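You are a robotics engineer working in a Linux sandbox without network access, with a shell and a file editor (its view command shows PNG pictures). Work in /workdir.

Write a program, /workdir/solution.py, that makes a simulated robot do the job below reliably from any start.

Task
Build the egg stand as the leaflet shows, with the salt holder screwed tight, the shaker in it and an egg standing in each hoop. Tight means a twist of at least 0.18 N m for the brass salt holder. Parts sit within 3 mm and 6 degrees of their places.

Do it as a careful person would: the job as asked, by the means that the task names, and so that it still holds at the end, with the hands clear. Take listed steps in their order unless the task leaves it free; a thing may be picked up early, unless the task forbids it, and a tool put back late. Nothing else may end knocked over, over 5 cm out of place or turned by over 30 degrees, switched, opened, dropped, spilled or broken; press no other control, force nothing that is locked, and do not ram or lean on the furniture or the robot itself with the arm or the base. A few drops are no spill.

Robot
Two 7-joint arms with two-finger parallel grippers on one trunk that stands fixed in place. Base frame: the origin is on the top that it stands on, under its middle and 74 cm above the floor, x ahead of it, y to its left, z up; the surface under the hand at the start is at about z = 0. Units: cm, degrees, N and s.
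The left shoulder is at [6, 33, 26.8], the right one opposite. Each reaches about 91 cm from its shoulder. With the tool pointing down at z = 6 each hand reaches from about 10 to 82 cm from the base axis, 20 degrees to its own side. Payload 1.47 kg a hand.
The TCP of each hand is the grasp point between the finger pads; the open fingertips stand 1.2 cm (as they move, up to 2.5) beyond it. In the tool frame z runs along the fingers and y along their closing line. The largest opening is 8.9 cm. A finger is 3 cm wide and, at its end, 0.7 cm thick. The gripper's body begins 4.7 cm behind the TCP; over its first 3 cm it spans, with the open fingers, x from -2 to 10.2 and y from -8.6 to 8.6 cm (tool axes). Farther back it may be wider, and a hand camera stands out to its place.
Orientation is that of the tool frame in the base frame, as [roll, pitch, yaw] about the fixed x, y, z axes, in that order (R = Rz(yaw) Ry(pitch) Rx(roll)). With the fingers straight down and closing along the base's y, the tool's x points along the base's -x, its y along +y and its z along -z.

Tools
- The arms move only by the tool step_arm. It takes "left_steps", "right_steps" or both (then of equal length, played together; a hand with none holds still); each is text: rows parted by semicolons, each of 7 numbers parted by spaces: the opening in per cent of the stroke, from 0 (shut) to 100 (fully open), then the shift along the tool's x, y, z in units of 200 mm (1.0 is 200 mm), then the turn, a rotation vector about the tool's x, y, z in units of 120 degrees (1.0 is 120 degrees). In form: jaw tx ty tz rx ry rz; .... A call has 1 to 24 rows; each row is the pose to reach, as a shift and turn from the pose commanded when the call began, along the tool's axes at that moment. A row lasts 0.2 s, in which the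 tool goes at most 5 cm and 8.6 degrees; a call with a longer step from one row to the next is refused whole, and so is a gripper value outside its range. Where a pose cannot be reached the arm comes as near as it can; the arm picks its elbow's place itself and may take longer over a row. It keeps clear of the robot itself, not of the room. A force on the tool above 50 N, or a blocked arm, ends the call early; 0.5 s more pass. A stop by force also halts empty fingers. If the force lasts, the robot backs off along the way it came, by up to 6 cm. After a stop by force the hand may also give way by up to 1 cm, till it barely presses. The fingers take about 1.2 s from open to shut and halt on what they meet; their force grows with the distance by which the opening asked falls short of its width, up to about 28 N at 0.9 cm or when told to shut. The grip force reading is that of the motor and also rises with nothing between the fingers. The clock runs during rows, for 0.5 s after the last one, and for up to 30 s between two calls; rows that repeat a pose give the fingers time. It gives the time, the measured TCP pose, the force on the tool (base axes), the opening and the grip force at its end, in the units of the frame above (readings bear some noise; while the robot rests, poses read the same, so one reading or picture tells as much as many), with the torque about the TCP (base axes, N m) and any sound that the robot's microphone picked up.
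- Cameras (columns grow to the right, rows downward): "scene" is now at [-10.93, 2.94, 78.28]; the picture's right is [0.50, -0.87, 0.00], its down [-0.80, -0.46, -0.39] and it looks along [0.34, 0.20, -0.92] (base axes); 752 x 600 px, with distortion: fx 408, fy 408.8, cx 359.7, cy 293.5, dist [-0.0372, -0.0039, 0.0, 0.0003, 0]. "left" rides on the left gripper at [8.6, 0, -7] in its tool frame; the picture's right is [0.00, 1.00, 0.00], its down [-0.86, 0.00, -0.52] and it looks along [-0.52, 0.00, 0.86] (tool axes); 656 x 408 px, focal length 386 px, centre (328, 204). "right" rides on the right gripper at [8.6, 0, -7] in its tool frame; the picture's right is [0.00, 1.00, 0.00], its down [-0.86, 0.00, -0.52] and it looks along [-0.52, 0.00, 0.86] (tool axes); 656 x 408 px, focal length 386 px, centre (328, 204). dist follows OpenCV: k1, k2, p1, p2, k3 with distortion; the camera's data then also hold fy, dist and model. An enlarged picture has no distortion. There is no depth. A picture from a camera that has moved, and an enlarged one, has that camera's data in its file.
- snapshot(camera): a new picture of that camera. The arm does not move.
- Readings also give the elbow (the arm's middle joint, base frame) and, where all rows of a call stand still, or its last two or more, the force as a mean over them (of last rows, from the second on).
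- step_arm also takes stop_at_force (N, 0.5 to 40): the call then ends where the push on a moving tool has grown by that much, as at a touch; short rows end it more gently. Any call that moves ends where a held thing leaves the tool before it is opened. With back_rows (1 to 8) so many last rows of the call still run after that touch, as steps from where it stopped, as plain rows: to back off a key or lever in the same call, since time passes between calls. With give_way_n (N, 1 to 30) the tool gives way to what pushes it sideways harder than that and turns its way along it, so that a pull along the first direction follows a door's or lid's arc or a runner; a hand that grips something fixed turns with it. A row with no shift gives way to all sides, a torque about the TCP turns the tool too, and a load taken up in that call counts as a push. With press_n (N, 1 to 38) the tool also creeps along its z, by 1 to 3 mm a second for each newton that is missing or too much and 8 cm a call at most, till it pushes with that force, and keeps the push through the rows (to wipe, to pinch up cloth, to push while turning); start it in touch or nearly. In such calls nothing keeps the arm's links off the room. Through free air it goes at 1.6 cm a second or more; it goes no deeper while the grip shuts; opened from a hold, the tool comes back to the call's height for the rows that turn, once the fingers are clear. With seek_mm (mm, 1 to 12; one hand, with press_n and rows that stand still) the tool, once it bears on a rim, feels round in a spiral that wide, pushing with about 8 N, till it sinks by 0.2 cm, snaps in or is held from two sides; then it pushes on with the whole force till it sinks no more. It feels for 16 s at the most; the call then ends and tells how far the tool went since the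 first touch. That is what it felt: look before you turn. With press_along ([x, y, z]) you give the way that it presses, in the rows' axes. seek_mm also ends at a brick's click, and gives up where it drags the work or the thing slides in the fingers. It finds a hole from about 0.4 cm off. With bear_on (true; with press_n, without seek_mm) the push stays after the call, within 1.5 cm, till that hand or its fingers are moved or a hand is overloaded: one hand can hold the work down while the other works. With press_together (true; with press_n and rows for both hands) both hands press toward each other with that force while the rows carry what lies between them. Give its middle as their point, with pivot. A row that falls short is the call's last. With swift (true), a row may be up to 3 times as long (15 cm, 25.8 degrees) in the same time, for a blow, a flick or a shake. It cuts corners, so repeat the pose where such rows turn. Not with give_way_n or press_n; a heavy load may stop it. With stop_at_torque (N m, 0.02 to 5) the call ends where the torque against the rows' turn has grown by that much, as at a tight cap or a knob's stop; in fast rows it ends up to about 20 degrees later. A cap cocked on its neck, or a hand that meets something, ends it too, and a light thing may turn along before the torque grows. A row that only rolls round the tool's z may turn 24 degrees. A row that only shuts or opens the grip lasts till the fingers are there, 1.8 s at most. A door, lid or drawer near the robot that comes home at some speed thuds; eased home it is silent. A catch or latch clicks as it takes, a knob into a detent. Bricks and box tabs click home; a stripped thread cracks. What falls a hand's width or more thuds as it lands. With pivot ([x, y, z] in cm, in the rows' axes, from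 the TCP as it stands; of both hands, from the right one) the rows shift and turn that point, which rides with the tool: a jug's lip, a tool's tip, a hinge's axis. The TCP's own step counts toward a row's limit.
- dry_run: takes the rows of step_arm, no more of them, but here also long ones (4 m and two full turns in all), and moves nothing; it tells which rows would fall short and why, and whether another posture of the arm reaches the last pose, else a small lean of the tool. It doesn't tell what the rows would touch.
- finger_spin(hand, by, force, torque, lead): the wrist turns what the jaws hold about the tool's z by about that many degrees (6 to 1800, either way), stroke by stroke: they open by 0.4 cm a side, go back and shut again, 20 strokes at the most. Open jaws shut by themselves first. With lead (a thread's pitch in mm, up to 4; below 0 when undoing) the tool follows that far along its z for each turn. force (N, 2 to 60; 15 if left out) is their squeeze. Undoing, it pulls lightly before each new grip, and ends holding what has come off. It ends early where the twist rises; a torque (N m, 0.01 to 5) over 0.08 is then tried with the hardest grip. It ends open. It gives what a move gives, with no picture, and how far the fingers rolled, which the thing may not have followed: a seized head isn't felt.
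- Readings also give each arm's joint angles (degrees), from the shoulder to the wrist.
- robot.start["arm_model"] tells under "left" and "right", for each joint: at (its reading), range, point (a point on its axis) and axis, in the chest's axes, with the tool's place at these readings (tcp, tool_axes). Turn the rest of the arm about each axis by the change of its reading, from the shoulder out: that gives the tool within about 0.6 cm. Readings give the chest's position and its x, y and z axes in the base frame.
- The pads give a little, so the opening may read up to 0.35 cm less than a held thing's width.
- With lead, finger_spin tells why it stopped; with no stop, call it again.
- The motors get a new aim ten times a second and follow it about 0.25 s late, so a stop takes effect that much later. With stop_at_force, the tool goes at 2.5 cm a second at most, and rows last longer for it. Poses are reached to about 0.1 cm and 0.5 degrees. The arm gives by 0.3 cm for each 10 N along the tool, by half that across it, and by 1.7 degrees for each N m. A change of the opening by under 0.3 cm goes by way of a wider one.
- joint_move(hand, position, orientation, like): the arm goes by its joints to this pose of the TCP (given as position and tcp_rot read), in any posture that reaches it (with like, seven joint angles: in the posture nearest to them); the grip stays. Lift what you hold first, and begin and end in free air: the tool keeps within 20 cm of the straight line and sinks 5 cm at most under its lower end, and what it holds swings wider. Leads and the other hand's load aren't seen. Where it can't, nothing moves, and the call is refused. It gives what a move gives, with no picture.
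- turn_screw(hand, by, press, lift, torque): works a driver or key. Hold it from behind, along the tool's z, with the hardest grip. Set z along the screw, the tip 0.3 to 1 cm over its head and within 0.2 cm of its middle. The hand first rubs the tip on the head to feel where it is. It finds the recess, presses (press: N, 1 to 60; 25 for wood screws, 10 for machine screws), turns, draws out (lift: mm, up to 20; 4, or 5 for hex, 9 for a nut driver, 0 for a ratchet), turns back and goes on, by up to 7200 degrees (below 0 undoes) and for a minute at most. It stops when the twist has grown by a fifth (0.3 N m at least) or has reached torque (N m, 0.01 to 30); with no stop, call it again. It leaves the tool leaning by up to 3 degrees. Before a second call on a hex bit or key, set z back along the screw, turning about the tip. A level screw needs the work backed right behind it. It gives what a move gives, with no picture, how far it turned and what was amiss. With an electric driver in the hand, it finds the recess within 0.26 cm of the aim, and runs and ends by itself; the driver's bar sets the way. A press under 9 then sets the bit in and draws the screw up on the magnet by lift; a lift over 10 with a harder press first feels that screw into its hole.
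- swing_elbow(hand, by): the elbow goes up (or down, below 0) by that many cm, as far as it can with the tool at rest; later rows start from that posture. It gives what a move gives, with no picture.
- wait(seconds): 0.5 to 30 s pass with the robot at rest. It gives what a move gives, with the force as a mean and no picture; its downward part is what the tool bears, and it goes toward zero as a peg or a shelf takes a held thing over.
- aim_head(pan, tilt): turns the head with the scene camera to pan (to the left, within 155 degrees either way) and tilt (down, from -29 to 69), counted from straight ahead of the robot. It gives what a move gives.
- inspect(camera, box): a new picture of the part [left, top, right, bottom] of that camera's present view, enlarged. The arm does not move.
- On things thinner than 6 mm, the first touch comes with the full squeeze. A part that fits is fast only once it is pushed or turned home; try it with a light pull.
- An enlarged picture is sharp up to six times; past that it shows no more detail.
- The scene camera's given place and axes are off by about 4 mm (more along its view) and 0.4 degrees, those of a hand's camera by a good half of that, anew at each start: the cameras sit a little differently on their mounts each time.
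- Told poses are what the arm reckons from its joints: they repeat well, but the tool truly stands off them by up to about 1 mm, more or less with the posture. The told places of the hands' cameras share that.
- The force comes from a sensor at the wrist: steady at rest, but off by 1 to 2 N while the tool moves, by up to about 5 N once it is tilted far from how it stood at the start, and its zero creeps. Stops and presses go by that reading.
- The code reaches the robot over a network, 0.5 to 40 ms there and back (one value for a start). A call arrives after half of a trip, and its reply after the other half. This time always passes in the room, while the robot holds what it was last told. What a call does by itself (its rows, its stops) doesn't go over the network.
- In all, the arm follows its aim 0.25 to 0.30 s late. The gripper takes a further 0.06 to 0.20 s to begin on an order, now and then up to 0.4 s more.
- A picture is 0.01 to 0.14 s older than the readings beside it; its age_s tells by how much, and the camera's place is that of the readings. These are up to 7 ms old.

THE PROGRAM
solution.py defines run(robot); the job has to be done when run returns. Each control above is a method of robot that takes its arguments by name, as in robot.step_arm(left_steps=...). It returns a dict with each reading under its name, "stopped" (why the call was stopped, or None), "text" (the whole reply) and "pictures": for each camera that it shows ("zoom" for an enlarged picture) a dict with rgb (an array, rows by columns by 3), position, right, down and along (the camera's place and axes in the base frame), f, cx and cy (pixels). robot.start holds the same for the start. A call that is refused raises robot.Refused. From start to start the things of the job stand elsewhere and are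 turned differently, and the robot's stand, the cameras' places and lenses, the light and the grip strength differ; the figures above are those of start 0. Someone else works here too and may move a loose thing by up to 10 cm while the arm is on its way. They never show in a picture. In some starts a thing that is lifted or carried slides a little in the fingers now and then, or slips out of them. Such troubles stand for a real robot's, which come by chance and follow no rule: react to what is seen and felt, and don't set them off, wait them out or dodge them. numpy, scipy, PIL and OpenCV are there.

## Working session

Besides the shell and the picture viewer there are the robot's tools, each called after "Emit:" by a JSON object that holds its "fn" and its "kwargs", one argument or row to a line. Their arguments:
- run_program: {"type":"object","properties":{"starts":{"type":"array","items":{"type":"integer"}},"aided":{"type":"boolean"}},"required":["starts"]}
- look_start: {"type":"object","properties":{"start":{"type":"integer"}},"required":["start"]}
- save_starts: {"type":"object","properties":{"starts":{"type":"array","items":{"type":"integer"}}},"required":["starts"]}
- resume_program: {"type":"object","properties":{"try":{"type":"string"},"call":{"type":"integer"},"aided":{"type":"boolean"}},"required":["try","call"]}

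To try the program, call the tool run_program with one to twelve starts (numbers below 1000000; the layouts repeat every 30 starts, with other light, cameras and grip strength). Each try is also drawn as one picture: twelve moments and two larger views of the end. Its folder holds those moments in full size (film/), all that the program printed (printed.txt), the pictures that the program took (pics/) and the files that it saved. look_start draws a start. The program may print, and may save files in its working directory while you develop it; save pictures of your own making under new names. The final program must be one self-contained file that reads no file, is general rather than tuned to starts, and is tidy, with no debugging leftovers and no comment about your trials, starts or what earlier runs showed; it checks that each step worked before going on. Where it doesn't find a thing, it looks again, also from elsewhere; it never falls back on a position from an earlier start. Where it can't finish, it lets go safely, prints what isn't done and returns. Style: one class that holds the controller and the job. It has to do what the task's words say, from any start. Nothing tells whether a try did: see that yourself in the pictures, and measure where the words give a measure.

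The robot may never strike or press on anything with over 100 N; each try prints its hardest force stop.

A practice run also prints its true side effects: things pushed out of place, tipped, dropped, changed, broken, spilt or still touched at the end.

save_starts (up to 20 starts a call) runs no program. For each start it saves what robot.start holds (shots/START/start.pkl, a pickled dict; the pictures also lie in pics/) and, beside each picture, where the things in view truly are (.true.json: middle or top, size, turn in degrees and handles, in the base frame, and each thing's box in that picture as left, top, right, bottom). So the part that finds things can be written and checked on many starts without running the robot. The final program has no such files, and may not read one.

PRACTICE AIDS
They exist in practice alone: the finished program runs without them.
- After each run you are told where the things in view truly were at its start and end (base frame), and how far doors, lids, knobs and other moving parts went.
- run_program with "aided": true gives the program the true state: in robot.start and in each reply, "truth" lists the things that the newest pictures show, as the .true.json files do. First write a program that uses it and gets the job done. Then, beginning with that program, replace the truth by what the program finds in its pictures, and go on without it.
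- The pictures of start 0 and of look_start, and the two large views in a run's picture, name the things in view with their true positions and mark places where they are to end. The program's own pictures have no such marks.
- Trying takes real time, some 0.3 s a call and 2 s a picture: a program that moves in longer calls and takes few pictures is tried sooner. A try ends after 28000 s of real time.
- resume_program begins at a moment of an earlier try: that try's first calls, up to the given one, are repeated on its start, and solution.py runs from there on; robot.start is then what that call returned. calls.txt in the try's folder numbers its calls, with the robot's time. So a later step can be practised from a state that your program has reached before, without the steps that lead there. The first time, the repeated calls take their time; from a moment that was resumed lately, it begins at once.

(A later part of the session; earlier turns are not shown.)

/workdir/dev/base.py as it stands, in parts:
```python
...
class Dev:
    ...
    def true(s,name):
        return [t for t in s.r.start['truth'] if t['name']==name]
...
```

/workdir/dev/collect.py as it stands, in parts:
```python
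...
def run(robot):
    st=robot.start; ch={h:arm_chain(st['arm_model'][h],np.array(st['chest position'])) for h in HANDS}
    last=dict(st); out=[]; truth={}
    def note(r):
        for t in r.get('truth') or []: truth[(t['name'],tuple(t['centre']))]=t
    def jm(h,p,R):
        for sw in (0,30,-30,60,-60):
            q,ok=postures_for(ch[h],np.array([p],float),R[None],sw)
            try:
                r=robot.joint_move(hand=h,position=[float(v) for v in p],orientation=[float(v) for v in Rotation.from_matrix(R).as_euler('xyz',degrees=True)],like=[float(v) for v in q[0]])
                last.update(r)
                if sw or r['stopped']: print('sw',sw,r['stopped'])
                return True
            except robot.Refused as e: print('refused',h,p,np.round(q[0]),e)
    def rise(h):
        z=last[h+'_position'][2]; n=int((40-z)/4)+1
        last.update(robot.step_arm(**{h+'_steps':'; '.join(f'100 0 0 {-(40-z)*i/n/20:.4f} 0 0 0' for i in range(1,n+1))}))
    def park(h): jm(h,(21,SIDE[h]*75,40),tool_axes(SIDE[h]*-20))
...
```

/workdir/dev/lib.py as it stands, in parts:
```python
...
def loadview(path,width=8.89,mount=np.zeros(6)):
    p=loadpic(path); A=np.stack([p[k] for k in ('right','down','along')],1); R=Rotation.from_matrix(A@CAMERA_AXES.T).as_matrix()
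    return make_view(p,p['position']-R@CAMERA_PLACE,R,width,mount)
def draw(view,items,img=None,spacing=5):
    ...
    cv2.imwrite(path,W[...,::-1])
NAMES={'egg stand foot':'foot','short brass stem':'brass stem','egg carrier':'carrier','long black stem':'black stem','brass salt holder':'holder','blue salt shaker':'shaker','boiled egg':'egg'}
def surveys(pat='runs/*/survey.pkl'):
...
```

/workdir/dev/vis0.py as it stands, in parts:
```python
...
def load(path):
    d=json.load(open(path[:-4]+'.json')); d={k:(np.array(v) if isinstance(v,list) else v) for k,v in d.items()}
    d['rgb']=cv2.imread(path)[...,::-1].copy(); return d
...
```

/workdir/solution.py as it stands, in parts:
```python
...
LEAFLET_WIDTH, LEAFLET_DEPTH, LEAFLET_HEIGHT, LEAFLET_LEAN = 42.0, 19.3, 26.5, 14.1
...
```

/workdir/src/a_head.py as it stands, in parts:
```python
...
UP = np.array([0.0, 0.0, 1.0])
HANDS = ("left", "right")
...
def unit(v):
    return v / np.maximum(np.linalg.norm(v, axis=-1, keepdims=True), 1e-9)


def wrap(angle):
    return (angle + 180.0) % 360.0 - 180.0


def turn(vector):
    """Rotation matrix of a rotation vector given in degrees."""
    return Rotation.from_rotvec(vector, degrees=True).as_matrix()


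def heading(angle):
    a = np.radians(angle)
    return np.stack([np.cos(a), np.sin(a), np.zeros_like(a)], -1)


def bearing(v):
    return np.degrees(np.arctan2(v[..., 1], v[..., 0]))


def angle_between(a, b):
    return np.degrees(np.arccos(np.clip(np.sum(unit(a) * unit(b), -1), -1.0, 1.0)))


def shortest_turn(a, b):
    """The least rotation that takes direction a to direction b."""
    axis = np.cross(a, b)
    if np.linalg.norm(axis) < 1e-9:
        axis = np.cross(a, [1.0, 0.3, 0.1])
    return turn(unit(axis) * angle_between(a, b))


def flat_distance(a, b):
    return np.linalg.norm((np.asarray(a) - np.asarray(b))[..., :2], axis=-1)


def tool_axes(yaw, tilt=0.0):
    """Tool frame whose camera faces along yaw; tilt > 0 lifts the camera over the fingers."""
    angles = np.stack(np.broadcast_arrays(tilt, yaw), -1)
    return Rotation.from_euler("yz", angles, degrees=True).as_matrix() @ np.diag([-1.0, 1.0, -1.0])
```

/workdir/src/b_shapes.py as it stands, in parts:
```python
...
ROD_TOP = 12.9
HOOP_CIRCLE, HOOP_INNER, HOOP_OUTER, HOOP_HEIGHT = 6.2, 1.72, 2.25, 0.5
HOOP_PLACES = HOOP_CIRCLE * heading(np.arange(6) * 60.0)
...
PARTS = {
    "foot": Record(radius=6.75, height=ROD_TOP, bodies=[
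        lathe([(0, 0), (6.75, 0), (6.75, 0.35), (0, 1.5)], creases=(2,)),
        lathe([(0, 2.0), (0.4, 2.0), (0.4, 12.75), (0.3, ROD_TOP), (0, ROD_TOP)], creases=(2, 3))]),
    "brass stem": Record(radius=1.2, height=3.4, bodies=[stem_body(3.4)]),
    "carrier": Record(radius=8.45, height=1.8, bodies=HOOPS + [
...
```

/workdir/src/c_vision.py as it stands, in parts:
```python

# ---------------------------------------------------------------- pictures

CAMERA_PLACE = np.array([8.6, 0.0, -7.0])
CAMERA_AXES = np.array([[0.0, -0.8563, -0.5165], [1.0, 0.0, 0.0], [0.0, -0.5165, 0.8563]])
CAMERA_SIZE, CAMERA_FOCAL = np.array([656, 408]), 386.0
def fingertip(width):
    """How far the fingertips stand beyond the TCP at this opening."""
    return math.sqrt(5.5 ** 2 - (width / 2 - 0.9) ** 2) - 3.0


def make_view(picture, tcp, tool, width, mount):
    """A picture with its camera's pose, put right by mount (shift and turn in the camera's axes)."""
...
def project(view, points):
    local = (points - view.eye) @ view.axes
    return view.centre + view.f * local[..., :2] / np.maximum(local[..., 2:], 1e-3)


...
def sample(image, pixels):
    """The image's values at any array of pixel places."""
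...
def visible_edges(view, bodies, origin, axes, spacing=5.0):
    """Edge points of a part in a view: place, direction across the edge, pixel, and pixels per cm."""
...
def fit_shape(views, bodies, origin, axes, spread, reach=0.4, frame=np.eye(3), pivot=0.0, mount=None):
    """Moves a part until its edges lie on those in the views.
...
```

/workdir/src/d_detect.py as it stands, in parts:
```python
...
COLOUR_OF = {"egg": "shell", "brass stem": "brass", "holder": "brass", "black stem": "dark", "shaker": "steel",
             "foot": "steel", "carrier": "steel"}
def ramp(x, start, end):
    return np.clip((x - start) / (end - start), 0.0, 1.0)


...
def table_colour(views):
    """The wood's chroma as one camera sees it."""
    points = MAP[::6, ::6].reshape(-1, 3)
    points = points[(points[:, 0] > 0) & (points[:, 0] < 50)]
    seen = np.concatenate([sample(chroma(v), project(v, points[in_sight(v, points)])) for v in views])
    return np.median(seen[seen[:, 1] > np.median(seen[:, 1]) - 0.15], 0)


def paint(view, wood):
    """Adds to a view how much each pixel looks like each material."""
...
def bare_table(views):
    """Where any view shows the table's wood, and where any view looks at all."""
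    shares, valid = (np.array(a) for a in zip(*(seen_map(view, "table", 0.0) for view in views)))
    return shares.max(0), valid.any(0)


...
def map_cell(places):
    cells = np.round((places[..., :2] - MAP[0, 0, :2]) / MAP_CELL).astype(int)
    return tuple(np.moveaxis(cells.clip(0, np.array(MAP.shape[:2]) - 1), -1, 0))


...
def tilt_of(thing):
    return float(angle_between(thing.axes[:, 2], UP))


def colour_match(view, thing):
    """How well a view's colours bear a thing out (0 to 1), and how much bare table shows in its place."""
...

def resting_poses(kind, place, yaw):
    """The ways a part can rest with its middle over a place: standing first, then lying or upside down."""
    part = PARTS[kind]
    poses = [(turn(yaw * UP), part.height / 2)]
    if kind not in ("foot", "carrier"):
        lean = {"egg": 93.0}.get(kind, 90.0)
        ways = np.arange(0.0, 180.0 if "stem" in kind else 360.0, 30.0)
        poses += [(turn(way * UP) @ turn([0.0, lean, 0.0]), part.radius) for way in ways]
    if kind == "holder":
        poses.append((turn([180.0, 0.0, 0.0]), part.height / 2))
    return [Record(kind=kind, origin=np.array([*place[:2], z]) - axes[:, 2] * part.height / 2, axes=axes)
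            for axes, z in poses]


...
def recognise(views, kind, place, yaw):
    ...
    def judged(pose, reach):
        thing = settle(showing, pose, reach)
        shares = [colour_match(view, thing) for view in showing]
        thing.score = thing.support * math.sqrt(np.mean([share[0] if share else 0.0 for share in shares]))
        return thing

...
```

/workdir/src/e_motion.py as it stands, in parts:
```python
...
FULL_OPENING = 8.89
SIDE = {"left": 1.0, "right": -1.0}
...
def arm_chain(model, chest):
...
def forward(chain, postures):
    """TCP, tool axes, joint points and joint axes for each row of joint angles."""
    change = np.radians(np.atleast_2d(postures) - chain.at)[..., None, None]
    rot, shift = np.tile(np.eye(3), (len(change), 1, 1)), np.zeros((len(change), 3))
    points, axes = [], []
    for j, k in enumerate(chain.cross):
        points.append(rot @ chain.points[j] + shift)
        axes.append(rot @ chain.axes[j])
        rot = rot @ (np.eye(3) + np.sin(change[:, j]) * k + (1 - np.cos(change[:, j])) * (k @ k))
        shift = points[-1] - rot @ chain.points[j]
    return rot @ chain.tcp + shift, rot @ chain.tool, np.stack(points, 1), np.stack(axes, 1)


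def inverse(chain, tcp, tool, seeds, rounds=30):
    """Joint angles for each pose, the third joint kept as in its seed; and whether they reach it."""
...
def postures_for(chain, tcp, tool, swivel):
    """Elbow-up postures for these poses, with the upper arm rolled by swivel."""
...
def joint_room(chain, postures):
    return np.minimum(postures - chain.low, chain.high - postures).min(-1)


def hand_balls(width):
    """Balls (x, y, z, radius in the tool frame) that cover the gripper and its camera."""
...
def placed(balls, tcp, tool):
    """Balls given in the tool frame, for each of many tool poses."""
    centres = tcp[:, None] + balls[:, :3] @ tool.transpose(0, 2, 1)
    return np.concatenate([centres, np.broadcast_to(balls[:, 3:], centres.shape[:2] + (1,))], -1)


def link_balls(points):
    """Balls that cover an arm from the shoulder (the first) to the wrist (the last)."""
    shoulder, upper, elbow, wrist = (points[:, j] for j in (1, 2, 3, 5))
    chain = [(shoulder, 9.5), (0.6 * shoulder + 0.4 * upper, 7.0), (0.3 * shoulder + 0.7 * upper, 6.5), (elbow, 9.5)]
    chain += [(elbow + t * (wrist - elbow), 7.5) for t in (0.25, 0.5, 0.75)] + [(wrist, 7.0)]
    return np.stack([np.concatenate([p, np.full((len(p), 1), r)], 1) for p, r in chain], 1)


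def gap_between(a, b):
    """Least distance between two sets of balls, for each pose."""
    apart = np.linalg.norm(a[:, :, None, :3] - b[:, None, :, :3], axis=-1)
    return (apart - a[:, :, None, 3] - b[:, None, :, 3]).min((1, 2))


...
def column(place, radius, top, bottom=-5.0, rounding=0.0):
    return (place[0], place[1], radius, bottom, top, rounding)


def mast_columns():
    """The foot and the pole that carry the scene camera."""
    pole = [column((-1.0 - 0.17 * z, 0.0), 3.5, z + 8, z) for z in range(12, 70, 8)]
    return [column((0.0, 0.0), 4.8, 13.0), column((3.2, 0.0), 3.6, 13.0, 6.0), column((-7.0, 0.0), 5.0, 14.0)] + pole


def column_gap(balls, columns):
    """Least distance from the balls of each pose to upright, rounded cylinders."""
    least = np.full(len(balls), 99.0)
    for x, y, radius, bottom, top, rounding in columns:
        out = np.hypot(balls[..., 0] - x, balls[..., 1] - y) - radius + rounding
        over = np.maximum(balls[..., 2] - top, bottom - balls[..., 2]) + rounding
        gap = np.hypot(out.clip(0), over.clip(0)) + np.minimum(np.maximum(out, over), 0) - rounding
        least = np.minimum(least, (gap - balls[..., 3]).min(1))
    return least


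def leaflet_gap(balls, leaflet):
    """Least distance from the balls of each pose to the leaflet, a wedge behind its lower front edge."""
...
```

View /workdir/view/a.png

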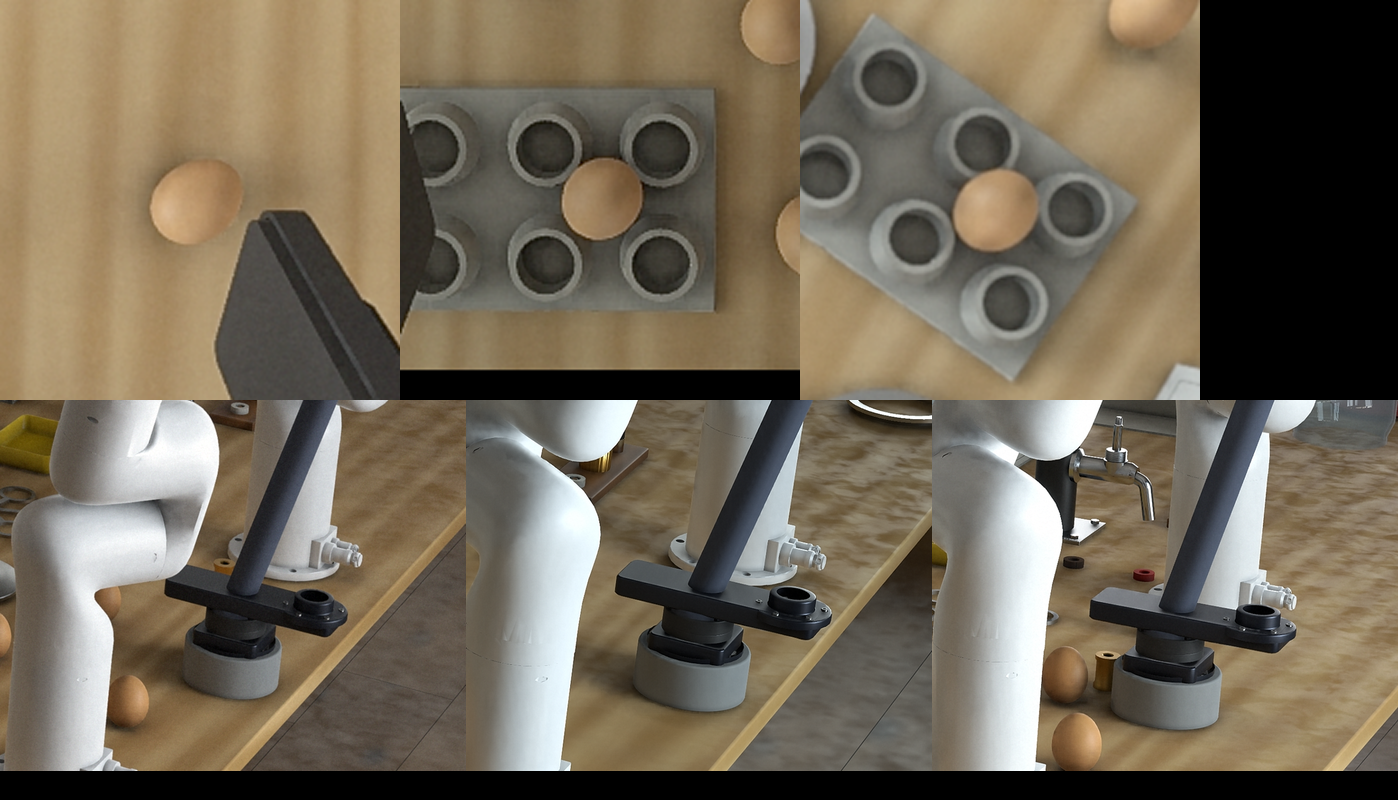

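```bash
cd /workdir && python3 - <<'E'
s=open('src/e_motion.py').read()
i=s.index('def mast_columns():'); j=s.index('def column_gap(')
s=s[:i]+'''def robot_columns():
    """The two arms' bases, and the mast that carries the scene camera."""
    mast = [column((0.0, 0.0), 5.0, 4.8), column((0.0, 0.0), 4.6, 7.5), column((0.0, 0.0), 3.6, 12.0),
            column((5.0, 0.0), 3.2, 12.0, 9.0), column((6.8, 1.3), 1.7, 12.0, 9.0), column((6.8, -1.3), 1.7, 12.0, 9.0),
            column((-7.5, 0.0), 4.5, 14.0, 8.5)]
    mast += [column((1.0 - 0.155 * z, 0.0), 3.2, z + 8, z) for z in range(12, 70, 8)]
    bases = [column(place + [x, 0, 0], radius, top) for place in SHOULDERS
             for x, radius, top in ((0, 6.4, 1.5), (0, 5.2, 22.0), (-7, 3.8, 8.0))]
    return mast + bases


def thing_columns(thing):
    part, z = PARTS[thing.kind], thing.origin[2]
    if thing.kind == "foot":
        return [column(thing.origin, radius, z + top) for radius, top in ((6.75, 1.0), (3.0, 2.0), (0.4, ROD_TOP))]
    if thing.kind == "carrier":
        hoops = thing.origin + HOOP_PLACES @ thing.axes.T
        return [column(thing.origin, 1.3, z + part.height)] + [column(p, HOOP_OUTER, p[2] + HOOP_HEIGHT) for p in hoops]
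    if thing.kind == "egg":
        return [column(p, r, p[2] + r, rounding=r) for *p, r in thing_balls(thing)]
    if tilt_of(thing) < 10.0:
        return [column(thing.origin, part.radius, z + part.height)]
    return [column(p, r, p[2] + r, rounding=r / 2) for *p, r in thing_balls(thing)]


def thing_balls(thing):
    """Balls that about cover a part."""
    part = PARTS[thing.kind]
    if thing.kind == "carrier":
        balls = [(*place, HOOP_OUTER) for place in HOOP_PLACES]
    elif thing.kind == "egg":
        balls = [(0, 0, 2.3, 2.25), (0, 0, 3.85, 1.85)]
    else:
        balls = [(0, 0, t * part.height, 1.1 * part.radius) for t in (0.2, 0.5, 0.8)]
    return placed(np.array(balls, float), thing.origin[None], thing.axes[None])[0]


'''+s[j:]
s=s.replace('''    least = np.full(len(balls), 99.0)
    for x, y, radius, bottom, top, rounding in columns:
''','''    least = np.full(len(balls), 99.0)
    low, high = (balls[..., :3] - balls[..., 3:]).min((0, 1)) - 4, (balls[..., :3] + balls[..., 3:]).max((0, 1)) + 4
    for x, y, radius, bottom, top, rounding in columns:
        if top < low[2] or not (low[0] - radius < x < high[0] + radius and low[1] - radius < y < high[1] + radius):
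            continue
''')
s+='''

# ---------------------------------------------------------------- grips

# at: the grip's height on the part; width: the part's there; clear: how far the fingers stay above its
# underside; squeeze: by how much the opening asked falls short of the width.
GRIPS = {
    "brass stem": Record(at=2.2, width=2.3, clear=0.6, squeeze=0.8),
    "carrier": Record(at=1.4, width=2.6, clear=0.75, squeeze=1.0),
    "black stem": Record(at=3.0, width=2.3, clear=0.6, squeeze=0.8),
    "holder": Record(at=2.5, width=4.15, clear=1.3, squeeze=0.8),
    "shaker": Record(at=3.6, width=3.2, clear=2.4, squeeze=0.6),
    "egg": Record(at=2.55, width=4.4, clear=1.3, squeeze=0.45),
}
OVERLAP, PAD_HALF = 1.0, 1.6


def grip_frames(thing):
    """The tool frames in which the fingers can close on a thing."""
    axis = thing.axes[:, 2]
    yaws, tilts = bearing(axis) + np.arange(0.0, 360.0, 15.0), (-30.0, -15.0, 0.0, 15.0, 30.0, 45.0, 60.0)
    if thing.kind == "carrier":
        yaws, tilts = bearing(thing.axes[:, 0]) + np.arange(30.0, 360.0, 60.0), (-8.0, 0.0, 8.0)
    tools = tool_axes(*(a.ravel() for a in np.meshgrid(yaws, tilts)))
    return tools[np.abs(tools[:, :, 1] @ axis) < (0.4 if thing.kind == "egg" else 0.15)]


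def grip_places(thing, tools):
    """The TCP for each tool frame that grips a thing."""
    grip, axis = GRIPS[thing.kind], thing.axes[:, 2]
    ends = thing.origin + grip.at * axis + OVERLAP * tools[:, :, 2]
    for way, least in ((axis, axis @ thing.origin + grip.clear), (UP, 0.25)):
        lowest = ends @ way - PAD_HALF * np.abs(tools[:, :, 0] @ way)
        ends = ends + (least - lowest).clip(0)[:, None] * way
    return ends - fingertip(grip.width) * tools[:, :, 2]


def approach_paths(tcps, tools, rise=6.5):
    """Ways in to grips: along the fingers, and the last bit straight down."""
    near, back = tcps + 1.5 * UP, tools[:, :, 2] * (rise / np.minimum(tools[:, 2:, 2], -0.7))
    return np.stack([near + back, near + back * 2 / 3, near + back / 3, near, tcps], 1)


def in_frame(thing, origin, axes):
    """A thing's pose as seen from a frame."""
    return Record(kind=thing.kind, origin=axes.T @ (thing.origin - origin), axes=axes.T @ thing.axes)


def from_frame(thing, origin, axes):
    return Record(kind=thing.kind, origin=origin + axes @ thing.origin, axes=axes @ thing.axes)


def upright_frames(held):
    """The tool frames that hold a gripped thing upright."""
    level = tool_axes(0.0)
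    tool = shortest_turn(level @ held.axes[:, 2], UP) @ level
    return turn(np.arange(0.0, 360.0, 15.0)[:, None] * UP) @ tool
'''
open('src/e_motion.py','w').write(s)
E
cat > src/g_job.py <<'E'


# ---------------------------------------------------------------- the job

SEATS = {"brass stem": 2.0, "carrier": 5.4, "black stem": 7.2, "holder": 11.8, "shaker": 13.4, "egg": 5.0}
TALL = 27.0
SURVEY_HEIGHT = 47.0
SURVEY = {"left": [(42, 48, -90), (12, 60, -90), (42, 18, -90), (18, 14, -60)],
          "right": [(18, -12, 60), (42, -6, 90), (40, -36, 90)]}
SWIVELS = np.array([0.0, 35.0, -35.0, 70.0, -70.0])


class EggStandBuilder:
    """Drives the two arms and builds the stand."""

    def __init__(self, robot):
        self.robot = robot
        self.now = dict(robot.start)
        chest = np.array(self.now["chest position"], float)
        self.arms = [Record(name=hand, chain=arm_chain(self.now["arm_model"][hand], chest), mount=np.zeros(6),
                            wood=None, opening=FULL_OPENING, held=None, parked=False) for hand in HANDS]
        self.leaflet = None
        self.stand = None
        self.fitted = []
        self.loose = []
        self.to_tall = np.zeros(MAP.shape[:2])
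        self.shunned = []

    # ------------------------------------------------------------ moving

    def call(self, control, **arguments):
        """Uses one control of the robot; gives why it stopped early, or None."""
        reply = getattr(self.robot, control)(**arguments)
        self.now.update(reply)
        return reply["stopped"]

    def reading(self, arm, name):
        return np.array(self.now[f"{arm.name}_{name}"], float)

    def pose(self, arm):
        axes = Rotation.from_euler("xyz", self.reading(arm, "tcp_rot"), degrees=True).as_matrix()
        return self.reading(arm, "position"), axes

    def other(self, arm):
        return self.arms[arm is self.arms[0]]

    def rows(self, arm, places, tool, step):
        """Rows for straight moves through places, turning to tool on the first leg."""
        start, axes = self.pose(arm)
        twist = np.zeros(3) if tool is None else Rotation.from_matrix(axes.T @ tool).as_rotvec(degrees=True)
        rows, last = [], np.zeros(6)
        for place in np.atleast_2d(places):
            goal = np.concatenate([axes.T @ (place - start), twist])
            count = max(1, math.ceil(max(np.linalg.norm((goal - last)[:3]) / step, np.linalg.norm((goal - last)[3:]) / 5)))
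            rows += [last + (goal - last) * (i + 1) / count for i in range(count)]
            last = goal
        jaw = 100 * arm.opening / FULL_OPENING
        return [" ".join(f"{v:.5f}" for v in (jaw, *row[:3] / 20, *row[3:] / 120)) for row in rows]

    def glide(self, arm, places, tool=None, step=2.0, **limits):
        """Moves in straight lines; gives why it stopped early, or None."""
        for place in np.atleast_2d(places):
            rows = [None] * 25
            while len(rows) > 24:
                rows = self.rows(arm, place, tool, step)
                stopped = self.call("step_arm", **{f"{arm.name}_steps": "; ".join(rows[:24])}, **limits)
                if stopped:
                    return stopped
        return None

    def set_jaws(self, arm, opening):
        arm.opening = min(opening, FULL_OPENING)
        row = f"{100 * arm.opening / FULL_OPENING:.5f} 0 0 0 0 0 0"
        self.call("step_arm", **{f"{arm.name}_steps": "; ".join([row] * 3)})

    def can_glide(self, arm, places, tool):
        rows = "; ".join(self.rows(arm, places, tool, 4.0))
        return "fall short" not in self.robot.dry_run(**{f"{arm.name}_steps": rows})["text"]

    # ------------------------------------------------------------ keeping clear

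    def things(self):
        if self.stand is None:
            return list(self.loose)
        return self.loose + [self.stand] + [from_frame(t, self.stand.origin, self.stand.axes) for t in self.fitted]

    def room_gap(self, arm, balls, ignore=None):
        """Least distance from the balls of each pose to all that stands about, the other arm included."""
        columns = robot_columns() + [c for thing in self.things() if thing is not ignore for c in thing_columns(thing)]
        gap = column_gap(balls, columns)
        if self.leaflet is not None:
            gap = np.minimum(gap, leaflet_gap(balls, self.leaflet) - 1.0)
        tall = np.hypot(self.to_tall[map_cell(balls)], (balls[..., 2] - TALL).clip(0)) - balls[..., 3]
        above_clutter = np.where(balls[..., 3] > 0.9, balls[..., 2] - balls[..., 3] - 2.0, 99.0)
        other = self.other(arm)
        tcp, tool, joints, _ = forward(other.chain, self.reading(other, "joint angles"))
        other_arm = np.concatenate([link_balls(joints), placed(hand_balls(FULL_OPENING)[-8:], tcp, tool)], 1)
        return np.min([gap, tall.min(1), above_clutter.min(1), gap_between(balls, other_arm) - 2.0], 0)

    def arm_gap(self, arm, postures):
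        """Least distance from the links to the room, and from the hand to its own upper arm."""
        tcp, tool, joints, _ = forward(arm.chain, postures)
        links = link_balls(joints)
        hand = placed(hand_balls(arm.opening)[-8:], tcp, tool)
        own = gap_between(np.concatenate([hand, links[:, -1:]], 1), links[:, :3])
        return np.minimum(self.room_gap(arm, links[:, 3:]), own)

    def rate(self, arm, paths, tools, opening, ignore=None):
        """The cost of each straight path of the tool (inf if it can't be done), and the best posture to begin it."""
        count, stops = paths.shape[:2]
        balls = placed(hand_balls(opening), paths.reshape(-1, 3), np.repeat(tools, stops, 0))
        gap = self.room_gap(arm, balls, ignore).reshape(count, stops).min(1)
        costs, postures = np.full(count, np.inf), np.zeros((count, 7))
        free = np.flatnonzero(gap > 0.0)
        if len(free) == 0:
            return costs, postures
        index, swivel = np.repeat(free, len(SWIVELS)), np.tile(SWIVELS, len(free))
        first, good = postures_for(arm.chain, paths[index, 0], tools[index], swivel)
        last, also = inverse(arm.chain, paths[index, -1], tools[index], first, rounds=10)
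        link_gap = np.minimum(self.arm_gap(arm, first), self.arm_gap(arm, last))
        room = np.minimum(joint_room(arm.chain, first), joint_room(arm.chain, last))
        stretch = np.maximum(first[:, 3], last[:, 3])
        cost = (0.5 / (gap[index].clip(0, 2.0) + 0.1) + ramp(link_gap, 5.0, 0.0) + 2 * ramp(room, 25.0, 3.0)
                + 2 * ramp(stretch, 135.0, 165.0) + np.abs(swivel) / 140
                + np.abs(first - self.reading(arm, "joint angles")).max(1) / 900)
        cost[~good | ~also | (link_gap < 0.0) | (room < 3.0) | (np.abs(last - first).max(1) > 60.0)] = np.inf
        best = cost.reshape(-1, len(SWIVELS)).argmin(1) + len(SWIVELS) * np.arange(len(free))
        costs[free], postures[free] = cost[best], first[best]
        for name, tcp, tool in self.shunned:
            near = (np.linalg.norm(paths[:, -1] - tcp, axis=1) < 4.0) & (np.einsum("nij,ij->n", tools, tool) > 2.85)
            costs += 4.0 * near * (name == arm.name)
        return costs, postures

    def way_is_clear(self, arm, way):
        """Whether the arm keeps clear while its joints go evenly through these postures."""
        legs = [np.linspace(a, b, 2 + int(np.abs(b - a) @ [0.6, 0.6, 0.4, 0.5, 0.2, 0.2, 0.1])) for a, b in zip(way, way[1:])]
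        postures = np.concatenate(legs)
        tcp, tool, _, _ = forward(arm.chain, postures)
        balls = hand_balls(float(self.reading(arm, "width")))
        if arm.held is not None:
            balls = np.concatenate([balls, thing_balls(arm.held)])
        balls = placed(balls, tcp, tool)
        gap = np.minimum(self.room_gap(arm, balls), self.arm_gap(arm, postures) + 1.0)
        gone = np.append(0.0, np.cumsum(np.linalg.norm(np.diff(balls[..., :3], axis=0), axis=-1).max(1)))
        wanted = np.minimum(np.minimum(gap[0], 1.5) + 0.05 * gone, np.minimum(gap[-1], 1.5) + 0.05 * (gone[-1] - gone))
        return bool(np.all(gap > np.minimum(wanted - 0.3, 2.0)))

    def find_way(self, arm, goal):
        """Postures that lead to goal, as low and direct as is clear; None if there is no way."""
        start = self.reading(arm, "joint angles")
        ends = []
        for posture in (start, goal):
            tcp, tool, _, _ = forward(arm.chain, posture)
            out = unit((tcp - arm.chain.points[0]) * [1, 1, 0])
            shifts = [(0, 5), (0, 11), (0, 18), (0, 27), (8, 3), (8, 12), (-8, 12), (-8, 22), (12, 27), (-16, 30)]
            places = np.concatenate([tcp + a * out + z * UP for a, z in shifts])
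            raised, reached = inverse(arm.chain, places, np.repeat(tool, len(places), 0), np.tile(posture, (len(places), 1)))
            usable = reached & (joint_room(arm.chain, raised) > 2.0)
            ends.append([(0.0, [])] + [(math.hypot(*shift), [q]) for shift, q, ok in zip(shifts, raised, usable)
                                       if ok and self.way_is_clear(arm, [posture, q])])
        ways = sorted(((a + b, up + down) for a, up in ends[0] for b, down in ends[1]), key=lambda way: way[0])
        for folded in (False, True):
            for _, vias in ways:
                way = [start] + vias + [goal]
                if folded and len(vias) == 2:
                    way[2:2] = [np.array([via[0], 0, 0, 110, 0, 70, via[6]]) for via in vias]
                if self.way_is_clear(arm, way):
                    return way
        return None

    def travel(self, arm, goal, tcp, tool):
        """Goes by the joints to a pose, in the posture goal; tells whether it got there."""
        way = self.find_way(arm, goal)
        if way is None:
            return False
        arm.parked = False
        postures = np.concatenate([np.linspace(a, b, 2 + int(np.abs(b - a)[:6].max() / 60))[1:] for a, b in zip(way, way[1:])])
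        places, frames, _, _ = forward(arm.chain, postures)
        places[-1], frames[-1] = tcp, tool
        for place, frame, posture in zip(places, frames, postures):
            try:
                if self.call("joint_move", hand=arm.name, position=place.tolist(), like=posture.tolist(),
                             orientation=Rotation.from_matrix(frame).as_euler("xyz", degrees=True).tolist()):
                    return False
            except self.robot.Refused:
                return False
        return True

    def go_to_any(self, arm, tcps, tools, extra=0.0):
        """Goes to the easiest of some poses; gives its index, or None if none is reached."""
        costs, postures = self.rate(arm, tcps[:, None], tools, arm.opening)
        costs += extra
        for best in np.argsort(costs)[:4]:
            if np.isfinite(costs[best]) and self.travel(arm, postures[best], tcps[best], tools[best]):
                return best
        return None

    def park(self, arm):
        """Takes an arm out of the way, high up at its own side."""
        if not arm.parked:
            side = SIDE[arm.name]
            places = np.array([[21.0, side * 75, 40.0], [26.0, side * 70, 44.0]])
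            if self.go_to_any(arm, places, tool_axes(side * np.array([-20.0, -40.0])), np.array([0, 2])) is None:
                raise RuntimeError(f"the {arm.name} arm finds no way out")
            arm.parked = True

    # ------------------------------------------------------------ looking

    def picture(self, arm, around=None, radius=0.0):
        """A new picture of a hand's camera, enlarged to radius around some places if they are given."""
        tcp, tool = self.pose(arm)
        if around is None:
            picture = self.robot.snapshot(camera=arm.name)["pictures"][arm.name]
        else:
            camera = Record(eye=tcp + tool @ CAMERA_PLACE, axes=tool @ CAMERA_AXES, f=CAMERA_FOCAL, centre=CAMERA_SIZE / 2)
            pixels = project(camera, np.atleast_2d(around))
            margin = radius * CAMERA_FOCAL / np.linalg.norm(np.atleast_2d(around) - camera.eye, axis=1)[:, None]
            low, high = (pixels - margin).min(0), (pixels + margin).max(0)
            size = CAMERA_SIZE * np.clip(np.max((high - low) / CAMERA_SIZE), 0.25, 1.0)
            corner = np.clip((low + high - size) / 2, 0, CAMERA_SIZE - size)
            box = [int(round(v)) for v in (*corner, *corner + size)]
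            picture = self.robot.inspect(camera=arm.name, box=box)["pictures"]["zoom"]
        view = make_view(picture, tcp, tool, float(self.reading(arm, "width")), arm.mount)
        view.arm = arm
        if arm.wood is not None:
            paint(view, arm.wood)
        return view

    def overview(self):
        """Pictures of the whole table from above."""
        views = []
        for arm in sorted(self.arms, key=lambda a: a.parked):
            self.park(self.other(arm))
            taken = []
            for x, y, yaw in SURVEY[arm.name]:
                tools = tool_axes(yaw + np.array([0.0, 15.0, -15.0]), 31.0)
                if self.go_to_any(arm, [x, y, SURVEY_HEIGHT] - tools @ CAMERA_PLACE, tools, np.array([0, 3, 3])) is not None:
                    taken.append(self.picture(arm))
            if arm.wood is None and taken:
                arm.wood = table_colour(taken)
                for view in taken:
                    paint(view, arm.wood)
            views += taken
        return views

    def calibrate(self, arm):
        """Finds how a hand's camera sits on its mount, from pictures of the foot all round."""
        self.park(self.other(arm))
        yaws, views, seen_from = np.arange(0.0, 360.0, 15.0), [], []
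        places = np.tile(self.stand.origin + 19.0 * UP, (len(yaws), 1))
        for _ in range(3):
            apart = np.min([np.abs(wrap(yaws - yaw)) for yaw in seen_from] + [np.full(len(yaws), 120.0)], 0)
            best = self.go_to_any(arm, places, tool_axes(yaws), (120.0 - apart) / 10)
            if best is not None:
                seen_from.append(yaws[best])
                views.append(self.picture(arm))
        if len(views) < 2:
            raise RuntimeError(f"the {arm.name} hand cannot look at the foot")
        bodies = PARTS["foot"].bodies
        for reach in (1.5, 0.4):
            self.stand.origin, _, support = fit_shape(views, bodies, self.stand.origin, self.stand.axes,
                                                      [1, 1, 0.02, 0, 0, 0], reach, mount=arm.mount)
        return support

    def mark_tall(self, views):
        """Takes whatever stands on the table away from the job's things to be tall."""
        bare, seen = bare_table(views)
        self.bare = (bare > 0.5) & seen
        near = np.any([flat_distance(MAP, thing.origin) < PARTS[thing.kind].radius + 14.0 for thing in self.things()], 0)
        near |= flat_distance(MAP[..., None, :], np.vstack([SHOULDERS, np.zeros(3)])).min(-1) < 13.0
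        back, side, _ = np.moveaxis((MAP - self.leaflet.origin) @ self.leaflet.axes, -1, 0)
        near |= (back > -3.0) & (np.abs(side) < LEAFLET_WIDTH / 2 + 12.0)
        tall = ndimage.binary_opening(~self.bare & ~near & (MAP[..., 0] > -6.0), iterations=8)
        self.to_tall = ndimage.distance_transform_edt(~tall) * MAP_CELL

    # ------------------------------------------------------------ picking and placing

    def rate_placing(self, arm, held, seat, hover):
        """Ways to lower a held thing upright from the height hover to a seat: costs, postures, paths and tool frames."""
        tools = upright_frames(held)
        heights = np.linspace(hover - seat[2], 0.0, 6)
        paths = (seat - tools @ held.origin)[:, None] + heights[:, None] * UP
        costs, postures = self.rate(arm, paths, tools, GRIPS[held.kind].width + 0.7)
        return costs, postures, paths, tools

    def plan(self, thing, seat, hover, coaxial=False):
        """The best way to take a thing so that it can be put on a seat, or None."""
        tools = grip_frames(thing)
        if coaxial:
            tools = tools[angle_between(-tools[:, :, 2], thing.axes[:, 2]) < 4.0]
        if len(tools) == 0:
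            return None
        paths = approach_paths(grip_places(thing, tools), tools)
        opening, options = GRIPS[thing.kind].width + 1.6, []
        for arm in self.arms:
            costs, postures = self.rate(arm, paths, tools, opening, ignore=thing)
            costs += angle_between(-tools[:, :, 2], UP) / 45 + 0.4 * arm.parked
            options += [Record(arm=arm, cost=costs[i], posture=postures[i], path=paths[i], tool=tools[i], opening=opening)
                        for i in np.flatnonzero(np.isfinite(costs))]
        best, placing = None, {}
        for option in sorted(options, key=lambda o: o.cost):
            if best is not None and option.cost + 0.3 > best.cost:
                break
            held = in_frame(thing, option.path[-1], option.tool)
            key = (option.arm.name, *np.round(8 * held.axes[:, 2]))
            if key not in placing:
                placing[key] = self.rate_placing(option.arm, held, seat, hover)[0].min() + angle_between(held.axes[:, 2], -UP) / 90
            option.cost += placing[key]
            if np.isfinite(option.cost) and (best is None or option.cost < best.cost):
                best = option
        return best
E
cat > dev/plan_test.py <<'E'
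exec(open('dev/lib.py').read())
exec(compile(open('src/g_job.py').read(),'g_job','exec'))
import time
def thing_from(t):
    k=NAMES[t['name']]; A=turn(t['yaw']*UP)
    if t['tilt']>5: A=turn(t['yaw']*UP)@turn([0,t['tilt'],0.])
    return Record(kind=k,axes=A,origin=np.array(t['centre'])*[1,1,1 if t['tilt'] or t['centre'][2]>3.1 and k=='egg' else 0]-(A[:,2]*PARTS[k].height/2 if t['tilt'] or t['centre'][2]>3.1 and k=='egg' else 0))
def layouts():
    S={s%30:T for s,vs,T,d in surveys()}
    for s in range(30):
        T=S.get(s)
        if T is None:
            T=[]
            for f in glob.glob(f'shots/{s}/pics/*.true.json'):
                d=json.load(open(f)); d=d if isinstance(d,list) else d['things']
                for t in d:
                    if not any(u['name']==t['name'] and flat_distance(u['centre'],t['centre'])<1 for u in T): T.append(t)
        yield s,T
def setup(s,T):
    st=pickle.load(open(f'shots/{s}/start.pkl','rb')); b=EggStandBuilder(Record(start=st))
    th=[thing_from(t) for t in T if t['name'] in NAMES]; b.stand=[t for t in th if t.kind=='foot'][0]; b.loose=[t for t in th if t.kind!='foot']
    L=[t for t in T if t['name']=='egg stand leaflet'][0]; b.leaflet=Record(origin=np.array([*L['centre'][:2],0])-9.65*heading(L['yaw']+90.),axes=turn((L['yaw']+90.)*UP))
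    b.to_tall[:]=50
    for a in b.arms:
        sd=SIDE[a.name]; q,_=postures_for(a.chain,np.array([[21.,sd*75,40]]),tool_axes(np.array([-20.*sd])),0); b.now[a.name+'_joint angles']=q[0]
    return b
if __name__=='__main__':
  only=[int(a) for a in sys.argv[1:]]
  for s,T in layouts():
    if only and s not in only: continue
    b=setup(s,T); out=[]; t0=time.time(); n=0
    for k in SEATS:
        for th in [t for t in b.loose if t.kind==k]:
            at=UP*SEATS[k]+(HOOP_PLACES[n] if k=='egg' else 0); n+=k=='egg'
            seat=b.stand.origin+b.stand.axes@at
            p=b.plan(th,seat,{'egg':12.,'shaker':18.}.get(k,15.9),k=='holder')
            if p is None: out.append(f'{k[:5]}:NONE@{th.origin[0]:.0f},{th.origin[1]:.0f}')
            else:
                tl=np.degrees(np.arcsin(-p.tool[2,0]))
                out.append(f'{k[:3]}{p.arm.name[0].upper()}{p.cost:.1f}'+(f't{tl:.0f}' if abs(tl)>1 else ''))
            b.loose=[t for t in b.loose if t is not th]; b.fitted.append(Record(kind=k,origin=at,axes=np.eye(3)))
    print(s,f'{time.time()-t0:.0f}s',' '.join(out),flush=True)
E
python3 dev/plan_test.py
```

```text
0 6s braR2.1t30 carL3.2t8 blaR1.8t15 holL2.7 shaL2.2t30 eggR1.8 eggR2.7t-15 eggR1.7t15 eggL6.2t30 eggL6.5t30 eggL7.1t-60
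1 7s braR2.1t30 carR1.8t8 blaL2.0t30 holde:NONE@14,24 shaR3.5t30 eggR1.4 eggL1.8t15 eggL2.5t30 eggR1.1 eggR1.2 eggL4.3t30
2 7s braR2.1t-30 carR2.2t8 blaL1.8t15 holL1.9 shaR1.7t15 eggR2.2t30 eggR1.0 eggR1.4 eggL3.5 eggR3.9t-45 eggL3.4t30
3 7s braL2.1t30 carL1.8t8 blaL1.5t15 holL0.8 shaR1.2 eggR2.2t15 eggL1.9t15 eggR1.4 eggR2.1t30 eggR1.5 eggL1.9
4 7s braL2.2t30 carR1.9t8 blaR1.5t15 holL2.3 shaR1.2 eggL6.0t-60 eggL1.6t15 eggR2.4t30 eggR1.5 eggL4.4t-60 eggL5.4t30
5 7s braL2.1t30 carL1.8t8 blaR1.4t15 holL0.8 shaR1.3 eggL3.4t30 eggL1.5t15 eggR1.9t15 eggR1.9t15 eggL1.2 eggR1.6
6 10s braR2.1t30 carR1.8t8 blaR1.0 holR2.0 shaL2.0t15 eggR1.0 eggL1.9t30 eggL2.1t30 eggL3.5t30 eggL5.6 eggR3.9t-45
7 8s braR2.1t30 carL1.8t8 blaL1.1 holR0.8 shaL1.1 eggR1.0 eggL2.8t15 eggR3.7t30 eggL1.4 eggL1.3 eggL2.3t30
8 7s braR2.1t30 carR1.8t8 blaR1.0 holL1.6 shaR2.2t30 eggR1.3 eggR1.6t-15 eggR1.6t-15 eggL1.4t15 eggL2.6t-15 eggL3.7t30
9 9s braL2.6t30 carL3.2t8 blaR1.6t15 holde:NONE@8,-21 shaR1.8t15 eggR1.6 eggR2.9t15 eggR3.8t30 eggR3.1t-30 eggR3.0t30 eggR1.6
10 8s braR2.1t30 carR1.8t8 blaR1.2 holR1.7 shaR1.7t15 eggL2.4t30 eggR1.1 eggL2.5t30 eggL1.4t15 eggR4.2t30 eggL4.9t30
11 9s braL2.1t30 carL1.8t8 blaL1.4t15 holR0.8 shaR1.7t15 eggL1.8t-15 eggR1.5 eggR1.5t15 eggR1.0 eggL1.3 eggR1.6
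12 8s braL2.1t30 carR3.0t8 blaL1.0 holL0.8 shaL1.5 eggL1.0 eggR1.4 eggR1.5 eggL1.5 eggL1.1 eggL2.4t30
13 6s braR2.1t30 carR1.9t8 blaR1.5t15 holR1.4 eggL6.1t30 eggR4.7t-30 eggL4.2t30 eggL2.2t30
14 6s braR2.1t30 carL1.8t8 holL1.0 shaR1.2 eggR2.5t30 eggL2.1t15 eggR2.6t-45 eggL2.0t30 eggL2.3t30 eggR2.2
15 6s carR4.1t8 blaL1.0 holL0.8 shaL1.1 eggR1.7t15 eggL2.6t15 eggR4.1t-15 eggL1.8t15 eggR2.2t30 eggL1.6
16 6s braL2.7t30 carL1.8t8 blaL1.5t15 shaR1.0 eggR1.6t-15 eggL2.0t15 eggR1.3 eggL1.8 eggR1.9t15
17 7s braR2.1t30 carR1.8t8 blaR1.4 holL2.2 shaR1.2 eggL4.9t-60 eggL4.5t-45 eggL2.0t30 eggR1.5t15 eggL1.4t15 eggL2.1t15
18 7s braL2.2t-30 carL1.8t8 blaL1.4t15 holde:NONE@8,-19 shaR1.1 eggL1.0 eggL1.2 eggR1.6t15 eggL1.2 eggR2.0 eggR2.6t-30
19 6s braL2.1t30 carL1.9t8 blaL1.1 holL2.4 shaR1.7t15 eggR2.6t30 eggL1.0 eggR1.5t15 eggR2.1t30 eggL1.9t15 eggL1.9
20 5s braL2.1t30 carL1.8t8 blaR1.1 holL0.8 eggR1.6 eggR2.0t15 eggR1.1 eggR1.1 eggR1.1 eggL1.9
21 6s braR2.1t30 carL1.9t8 blaL1.0 shaL1.0 eggL2.0t15 eggL1.0 eggL1.1 eggL1.2 eggL1.0 eggR1.8t15
22 6s braR2.1t30 carL1.9t-8 blaL1.1 holL0.8 shaL1.4 eggL1.0 eggR1.5t15 eggL1.2 eggL2.4t30 eggL2.0t30 eggL1.5
23 6s braL2.1t30 carR1.8t8 blaR1.0 holL1.7 shaR1.6 eggR1.4 eggL1.0 eggR1.6t15 eggL2.2 eggR1.6t15
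24 5s braL2.1t30 carR1.8t8 blaR1.0 holL2.1 shaR1.2 eggR1.7 eggR1.1 eggL4.5 eggR1.8 eggL2.4t30
25 6s braL2.6t30 carL1.8t8 blaR1.4 holL0.8 shaL1.7t15 eggR2.3t30 eggR1.5t15 eggL1.2 eggR2.0t15 eggR2.5t30 eggL1.5
26 7s braR2.1t30 carL1.8t8 blaR1.4t15 holde:NONE@13,-19 shaL1.7t15 eggR1.1 eggL1.3 eggR1.1 eggR1.1 eggR1.5t15 eggR1.8
27 6s braR2.0t30 carL1.8t8 blaL1.5t15 shaL0.8 eggL1.0 eggR1.5t15 eggR1.1 eggL1.4
28 4s braR2.1t30 carL1.8t8 holL1.4 shaR1.2 eggL0.9 eggR2.4t15 eggL4.6t-60 eggR1.0
29 6s braL2.6t30 carL1.9t8 blaL1.7t15 shaL1.9t15 eggR2.5t30 eggL1.5 eggR1.3 eggR1.5 eggR1.9 eggL2.2
```

```bash
cd /workdir && python3 - <<'E'
s=open('src/d_detect.py').read()
s=s.replace('''def resting_poses(kind, place, yaw):''','''def outline(view, thing, margin):
    """Pixels all round a thing, margin cm outside its outline; None if it is mostly out of sight."""
    edges = visible_edges(view, PARTS[thing.kind].bodies, thing.origin, thing.axes)
    if len(edges.points) < 8:
        return None
    ways = heading(np.arange(24) * 15.0)[:, :2]
    return edges.pixels[np.argmax(edges.pixels @ ways.T, 0)] + ways * (1.0 + margin * np.median(edges.scale))


def likeness(views, thing):
    """How well the colours in and round a thing's outline bear it out, from 0 to 1."""
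    scores = []
    for view in views:
        inside, around = colour_match(view, thing), outline(view, thing, 0.45)
        if inside is None or around is None:
            scores.append(0.0)
        elif thing.kind in ("foot", "carrier"):
            scores.append(inside[0])
        else:
            same, table = (sample(view.colours[c], around).mean() for c in (COLOUR_OF[thing.kind], "table"))
            apart = ramp(same, 0.7, 0.15) if thing.kind != "black stem" else ramp(table, 0.0, 0.5)
            scores.append(inside[0] * apart)
    return math.sqrt(np.mean(scores))


def resting_poses(kind, place, yaw):''')
s=s.replace('''        shares = [colour_match(view, thing) for view in showing]
        thing.score = thing.support * math.sqrt(np.mean([share[0] if share else 0.0 for share in shares]))
''','''        thing.score = thing.support * likeness(showing, thing)
''')
open('src/d_detect.py','w').write(s)
E
python3 dev/t6.py
```

```text
17 lf [-0.2 -0.2] 3+19s egg0.91 egg0.87 egg0.86 egg0.85 egg0.83 brass0.81 egg0.80 foot0.80 shake0.80 black0.69 carri0.62 
    FALSE ['brass stem0.60@26,-48n1', 'brass stem0.54@21,-5n3', 'egg0.32@27,-45n1', 'black stem0.32@25,50n2', 'black stem0.31@25,56n2', 'black stem0.30@24,-57n1', 'egg0.28@27,-52n1', 'brass stem0.26@-8,2n1'] MISS [('brass salt holder', [21.7, -5.0, 1.8])]
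4 lf [-0.2 -0.2] 2+17s shake0.87 egg0.85 egg0.84 foot0.80 egg0.79 black0.78 carri0.76 egg0.63 egg0.62(e0.7)(T93/0) egg0.59(e0.7)(T93/0) brass0.56 
    FALSE ['brass stem0.66@20,-54n1', 'brass stem0.44@18,-6n3', 'egg0.40@23,-46n1', 'egg0.32@21,-50n1', 'black stem0.31@27,52n2', 'egg0.31@23,-57n1', 'black stem0.28@20,44n2', 'foot0.27@23,47n2'] MISS [('brass salt holder', [17.9, -6.2, 1.8])]
30 lf [-0.1  0. ] 3+24s carri0.97 egg0.95 egg0.90 egg0.90 egg0.79 egg0.73 foot0.70 shake0.69 egg0.68 brass0.64 black0.42(e0.8) 
    FALSE ['brass stem0.57@10,-12n2', 'shaker0.36@17,-56n1', 'black stem0.31@22,42n3', 'egg0.30@76,-51n1', 'foot0.28@26,38n3'] MISS [('brass salt holder', [9.8, -12.1, 1.8])]
31 lf [-0.4 -0.1] 2+17s egg0.98 carri0.95 egg0.95 egg0.94 egg0.91 black0.87 egg0.86 shake0.86 foot0.83 egg0.83 brass0.80 holde0.58 
    FALSE ['holder0.74@26,-58n1', 'black stem0.37@38,46n1', 'brass stem0.32@-8,-23n1', 'egg0.30@26,-54n1', 'egg0.29@28,-50n1', 'shaker0.27@39,49n2', 'brass stem0.27@43,-42n1', 'black stem0.26@25,40n3', 'black stem0.26@25,46n2'] MISS []
32 lf [ 0.  -0.2] 3+17s egg0.98 egg0.97 egg0.97 foot0.95 egg0.95 egg0.88 carri0.88 egg0.86 black0.71 shake0.70 brass0.66 holde0.54 
    FALSE ['brass stem0.51@26,-58n1', 'black stem0.30@39,46n2', 'black stem0.30@25,47n2', 'shaker0.30@26,-51n1', 'egg0.28@26,-55n1', 'foot0.28@28,43n2', 'black stem0.26@25,40n3', 'shaker0.25@39,49n2'] MISS []
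33 lf [ 0.5 -0. ] 2+16s egg0.93 carri0.91(e0.6) egg0.90(e0.5) foot0.80(e0.5) brass0.76 black0.73(e0.6) shake0.72 egg0.71 egg0.60(e1.2) holde0.60(e0.6) egg0.56 egg0.48 
    FALSE ['shaker0.45@37,-57n1', 'shaker0.36@43,-57n1', 'black stem0.35@25,27n2', 'black stem0.35@40,-58n1', 'foot0.33@37,23n2', 'black stem0.32@25,19n2', 'shaker0.31@41,16n2', 'foot0.28@28,23n2'] MISS []
35 lf [0.  0.2] 2+17s egg0.97 egg0.91 shake0.91 egg0.91 egg0.90 carri0.89 egg0.88 foot0.81 black0.71 egg0.67 brass0.63 holde0.58 
    FALSE ['black stem0.37@26,27n2', 'black stem0.32@26,20n2', 'foot0.31@37,22n2', 'shaker0.26@37,-57n1'] MISS []
36 lf [-0.2  0.2] 3+23s shake0.98 egg0.94 egg0.93 egg0.93 egg0.92 foot0.88 egg0.88 egg0.83 carri0.70 brass0.59 black0.53 holde0.52 
    FALSE ['brass stem0.61@26,-48n1', 'egg0.38@27,-45n1', 'black stem0.35@25,50n2', 'black stem0.33@24,-57n1', 'brass stem0.32@-8,1n1', 'shaker0.31@26,-40n2', 'black stem0.31@25,56n2', 'black stem0.29@33,57n2', 'brass stem0.29@-7,-23n1', 'egg0.27@27,-52n1', 'shaker0.25@37,-27n3', 'foot0.25@27,53n2'] MISS []
37 lf [0.2 0.2] 3+21s egg0.94 carri0.93 shake0.91 foot0.90 egg0.90 egg0.86 egg0.82 black0.82 egg0.77 egg0.70(e0.6)(T93/40) holde0.67 brass0.39(e1.1) 
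    FALSE ['shaker0.47@31,-53n1', 'black stem0.36@25,30n2', 'black stem0.36@25,37n2', 'black stem0.30@33,37n3', 'egg0.27@-8,3n1', 'foot0.25@59,-56n1'] MISS []
38 lf [-0.2  0. ] 3+20s egg0.93 egg0.93 shake0.89 egg0.84 foot0.84 egg0.79 carri0.74 black0.72 egg0.69 brass0.59(T90/0) egg0.57(e0.6) holde0.53 
    FALSE ['holder0.60@21,-54n1', 'egg0.37@23,-46n1', 'black stem0.32@26,44n3', 'foot0.29@22,48n2', 'black stem0.27@20,45n2', 'egg0.27@22,-50n1', 'egg0.27@7,81n1'] MISS []
39 lf [0.1 0. ] 3+20s carri0.93 egg0.91 egg0.86 egg0.82 brass0.78 egg0.76 foot0.74 egg0.66 egg0.66 shake0.55 holde0.52 black0.42(e1.2) 
    FALSE ['black stem0.37@16,35n2', 'black stem0.33@75,-49n1', 'black stem0.29@30,27n3', 'shaker0.26@76,69n1'] MISS []
40 lf [0.1 0.1] 3+26s egg0.97 carri0.95 egg0.92 egg0.91 egg0.90 egg0.89 shake0.84 foot0.82 brass0.78 black0.76 egg0.64(T93/0) 
    FALSE ['brass stem0.59@18,3n2', 'brass stem0.58@26,-49n1', 'brass stem0.37@-8,1n1', 'egg0.36@27,-45n1', 'black stem0.35@24,-57n1', 'black stem0.34@25,56n2', 'black stem0.33@25,49n2', 'black stem0.29@31,49n1', 'foot0.29@27,53n2', 'egg0.28@27,-53n1', 'shaker0.25@37,-27n3'] MISS [('brass salt holder', [17.8, 2.9, 1.8])]
41 lf [ 0.2 -0.2] 3+25s egg0.96 carri0.93 egg0.93 egg0.91 egg0.90 egg0.90 egg0.86 brass0.81 foot0.70 shake0.65 black0.42(e0.7) 
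    FALSE ['brass stem0.63@22,13n2', 'black stem0.40@39,37n3', 'black stem0.37@25,36n2', 'shaker0.35@30,-54n1', 'black stem0.33@25,29n2', 'egg0.26@-8,2n1'] MISS [('brass salt holder', [21.8, 13.1, 1.8])]
42 lf [0.2 0. ] 3+25s egg0.92 egg0.88 carri0.88 shake0.85 egg0.81 egg0.78 foot0.74 brass0.71 black0.66 egg0.58(e0.6) holde0.55 egg0.53 
    FALSE ['black stem0.46@4,48n1', 'black stem0.34@25,9n3', 'black stem0.30@25,16n2', 'foot0.29@28,13n3', 'foot0.29@37,13n3'] MISS []
```

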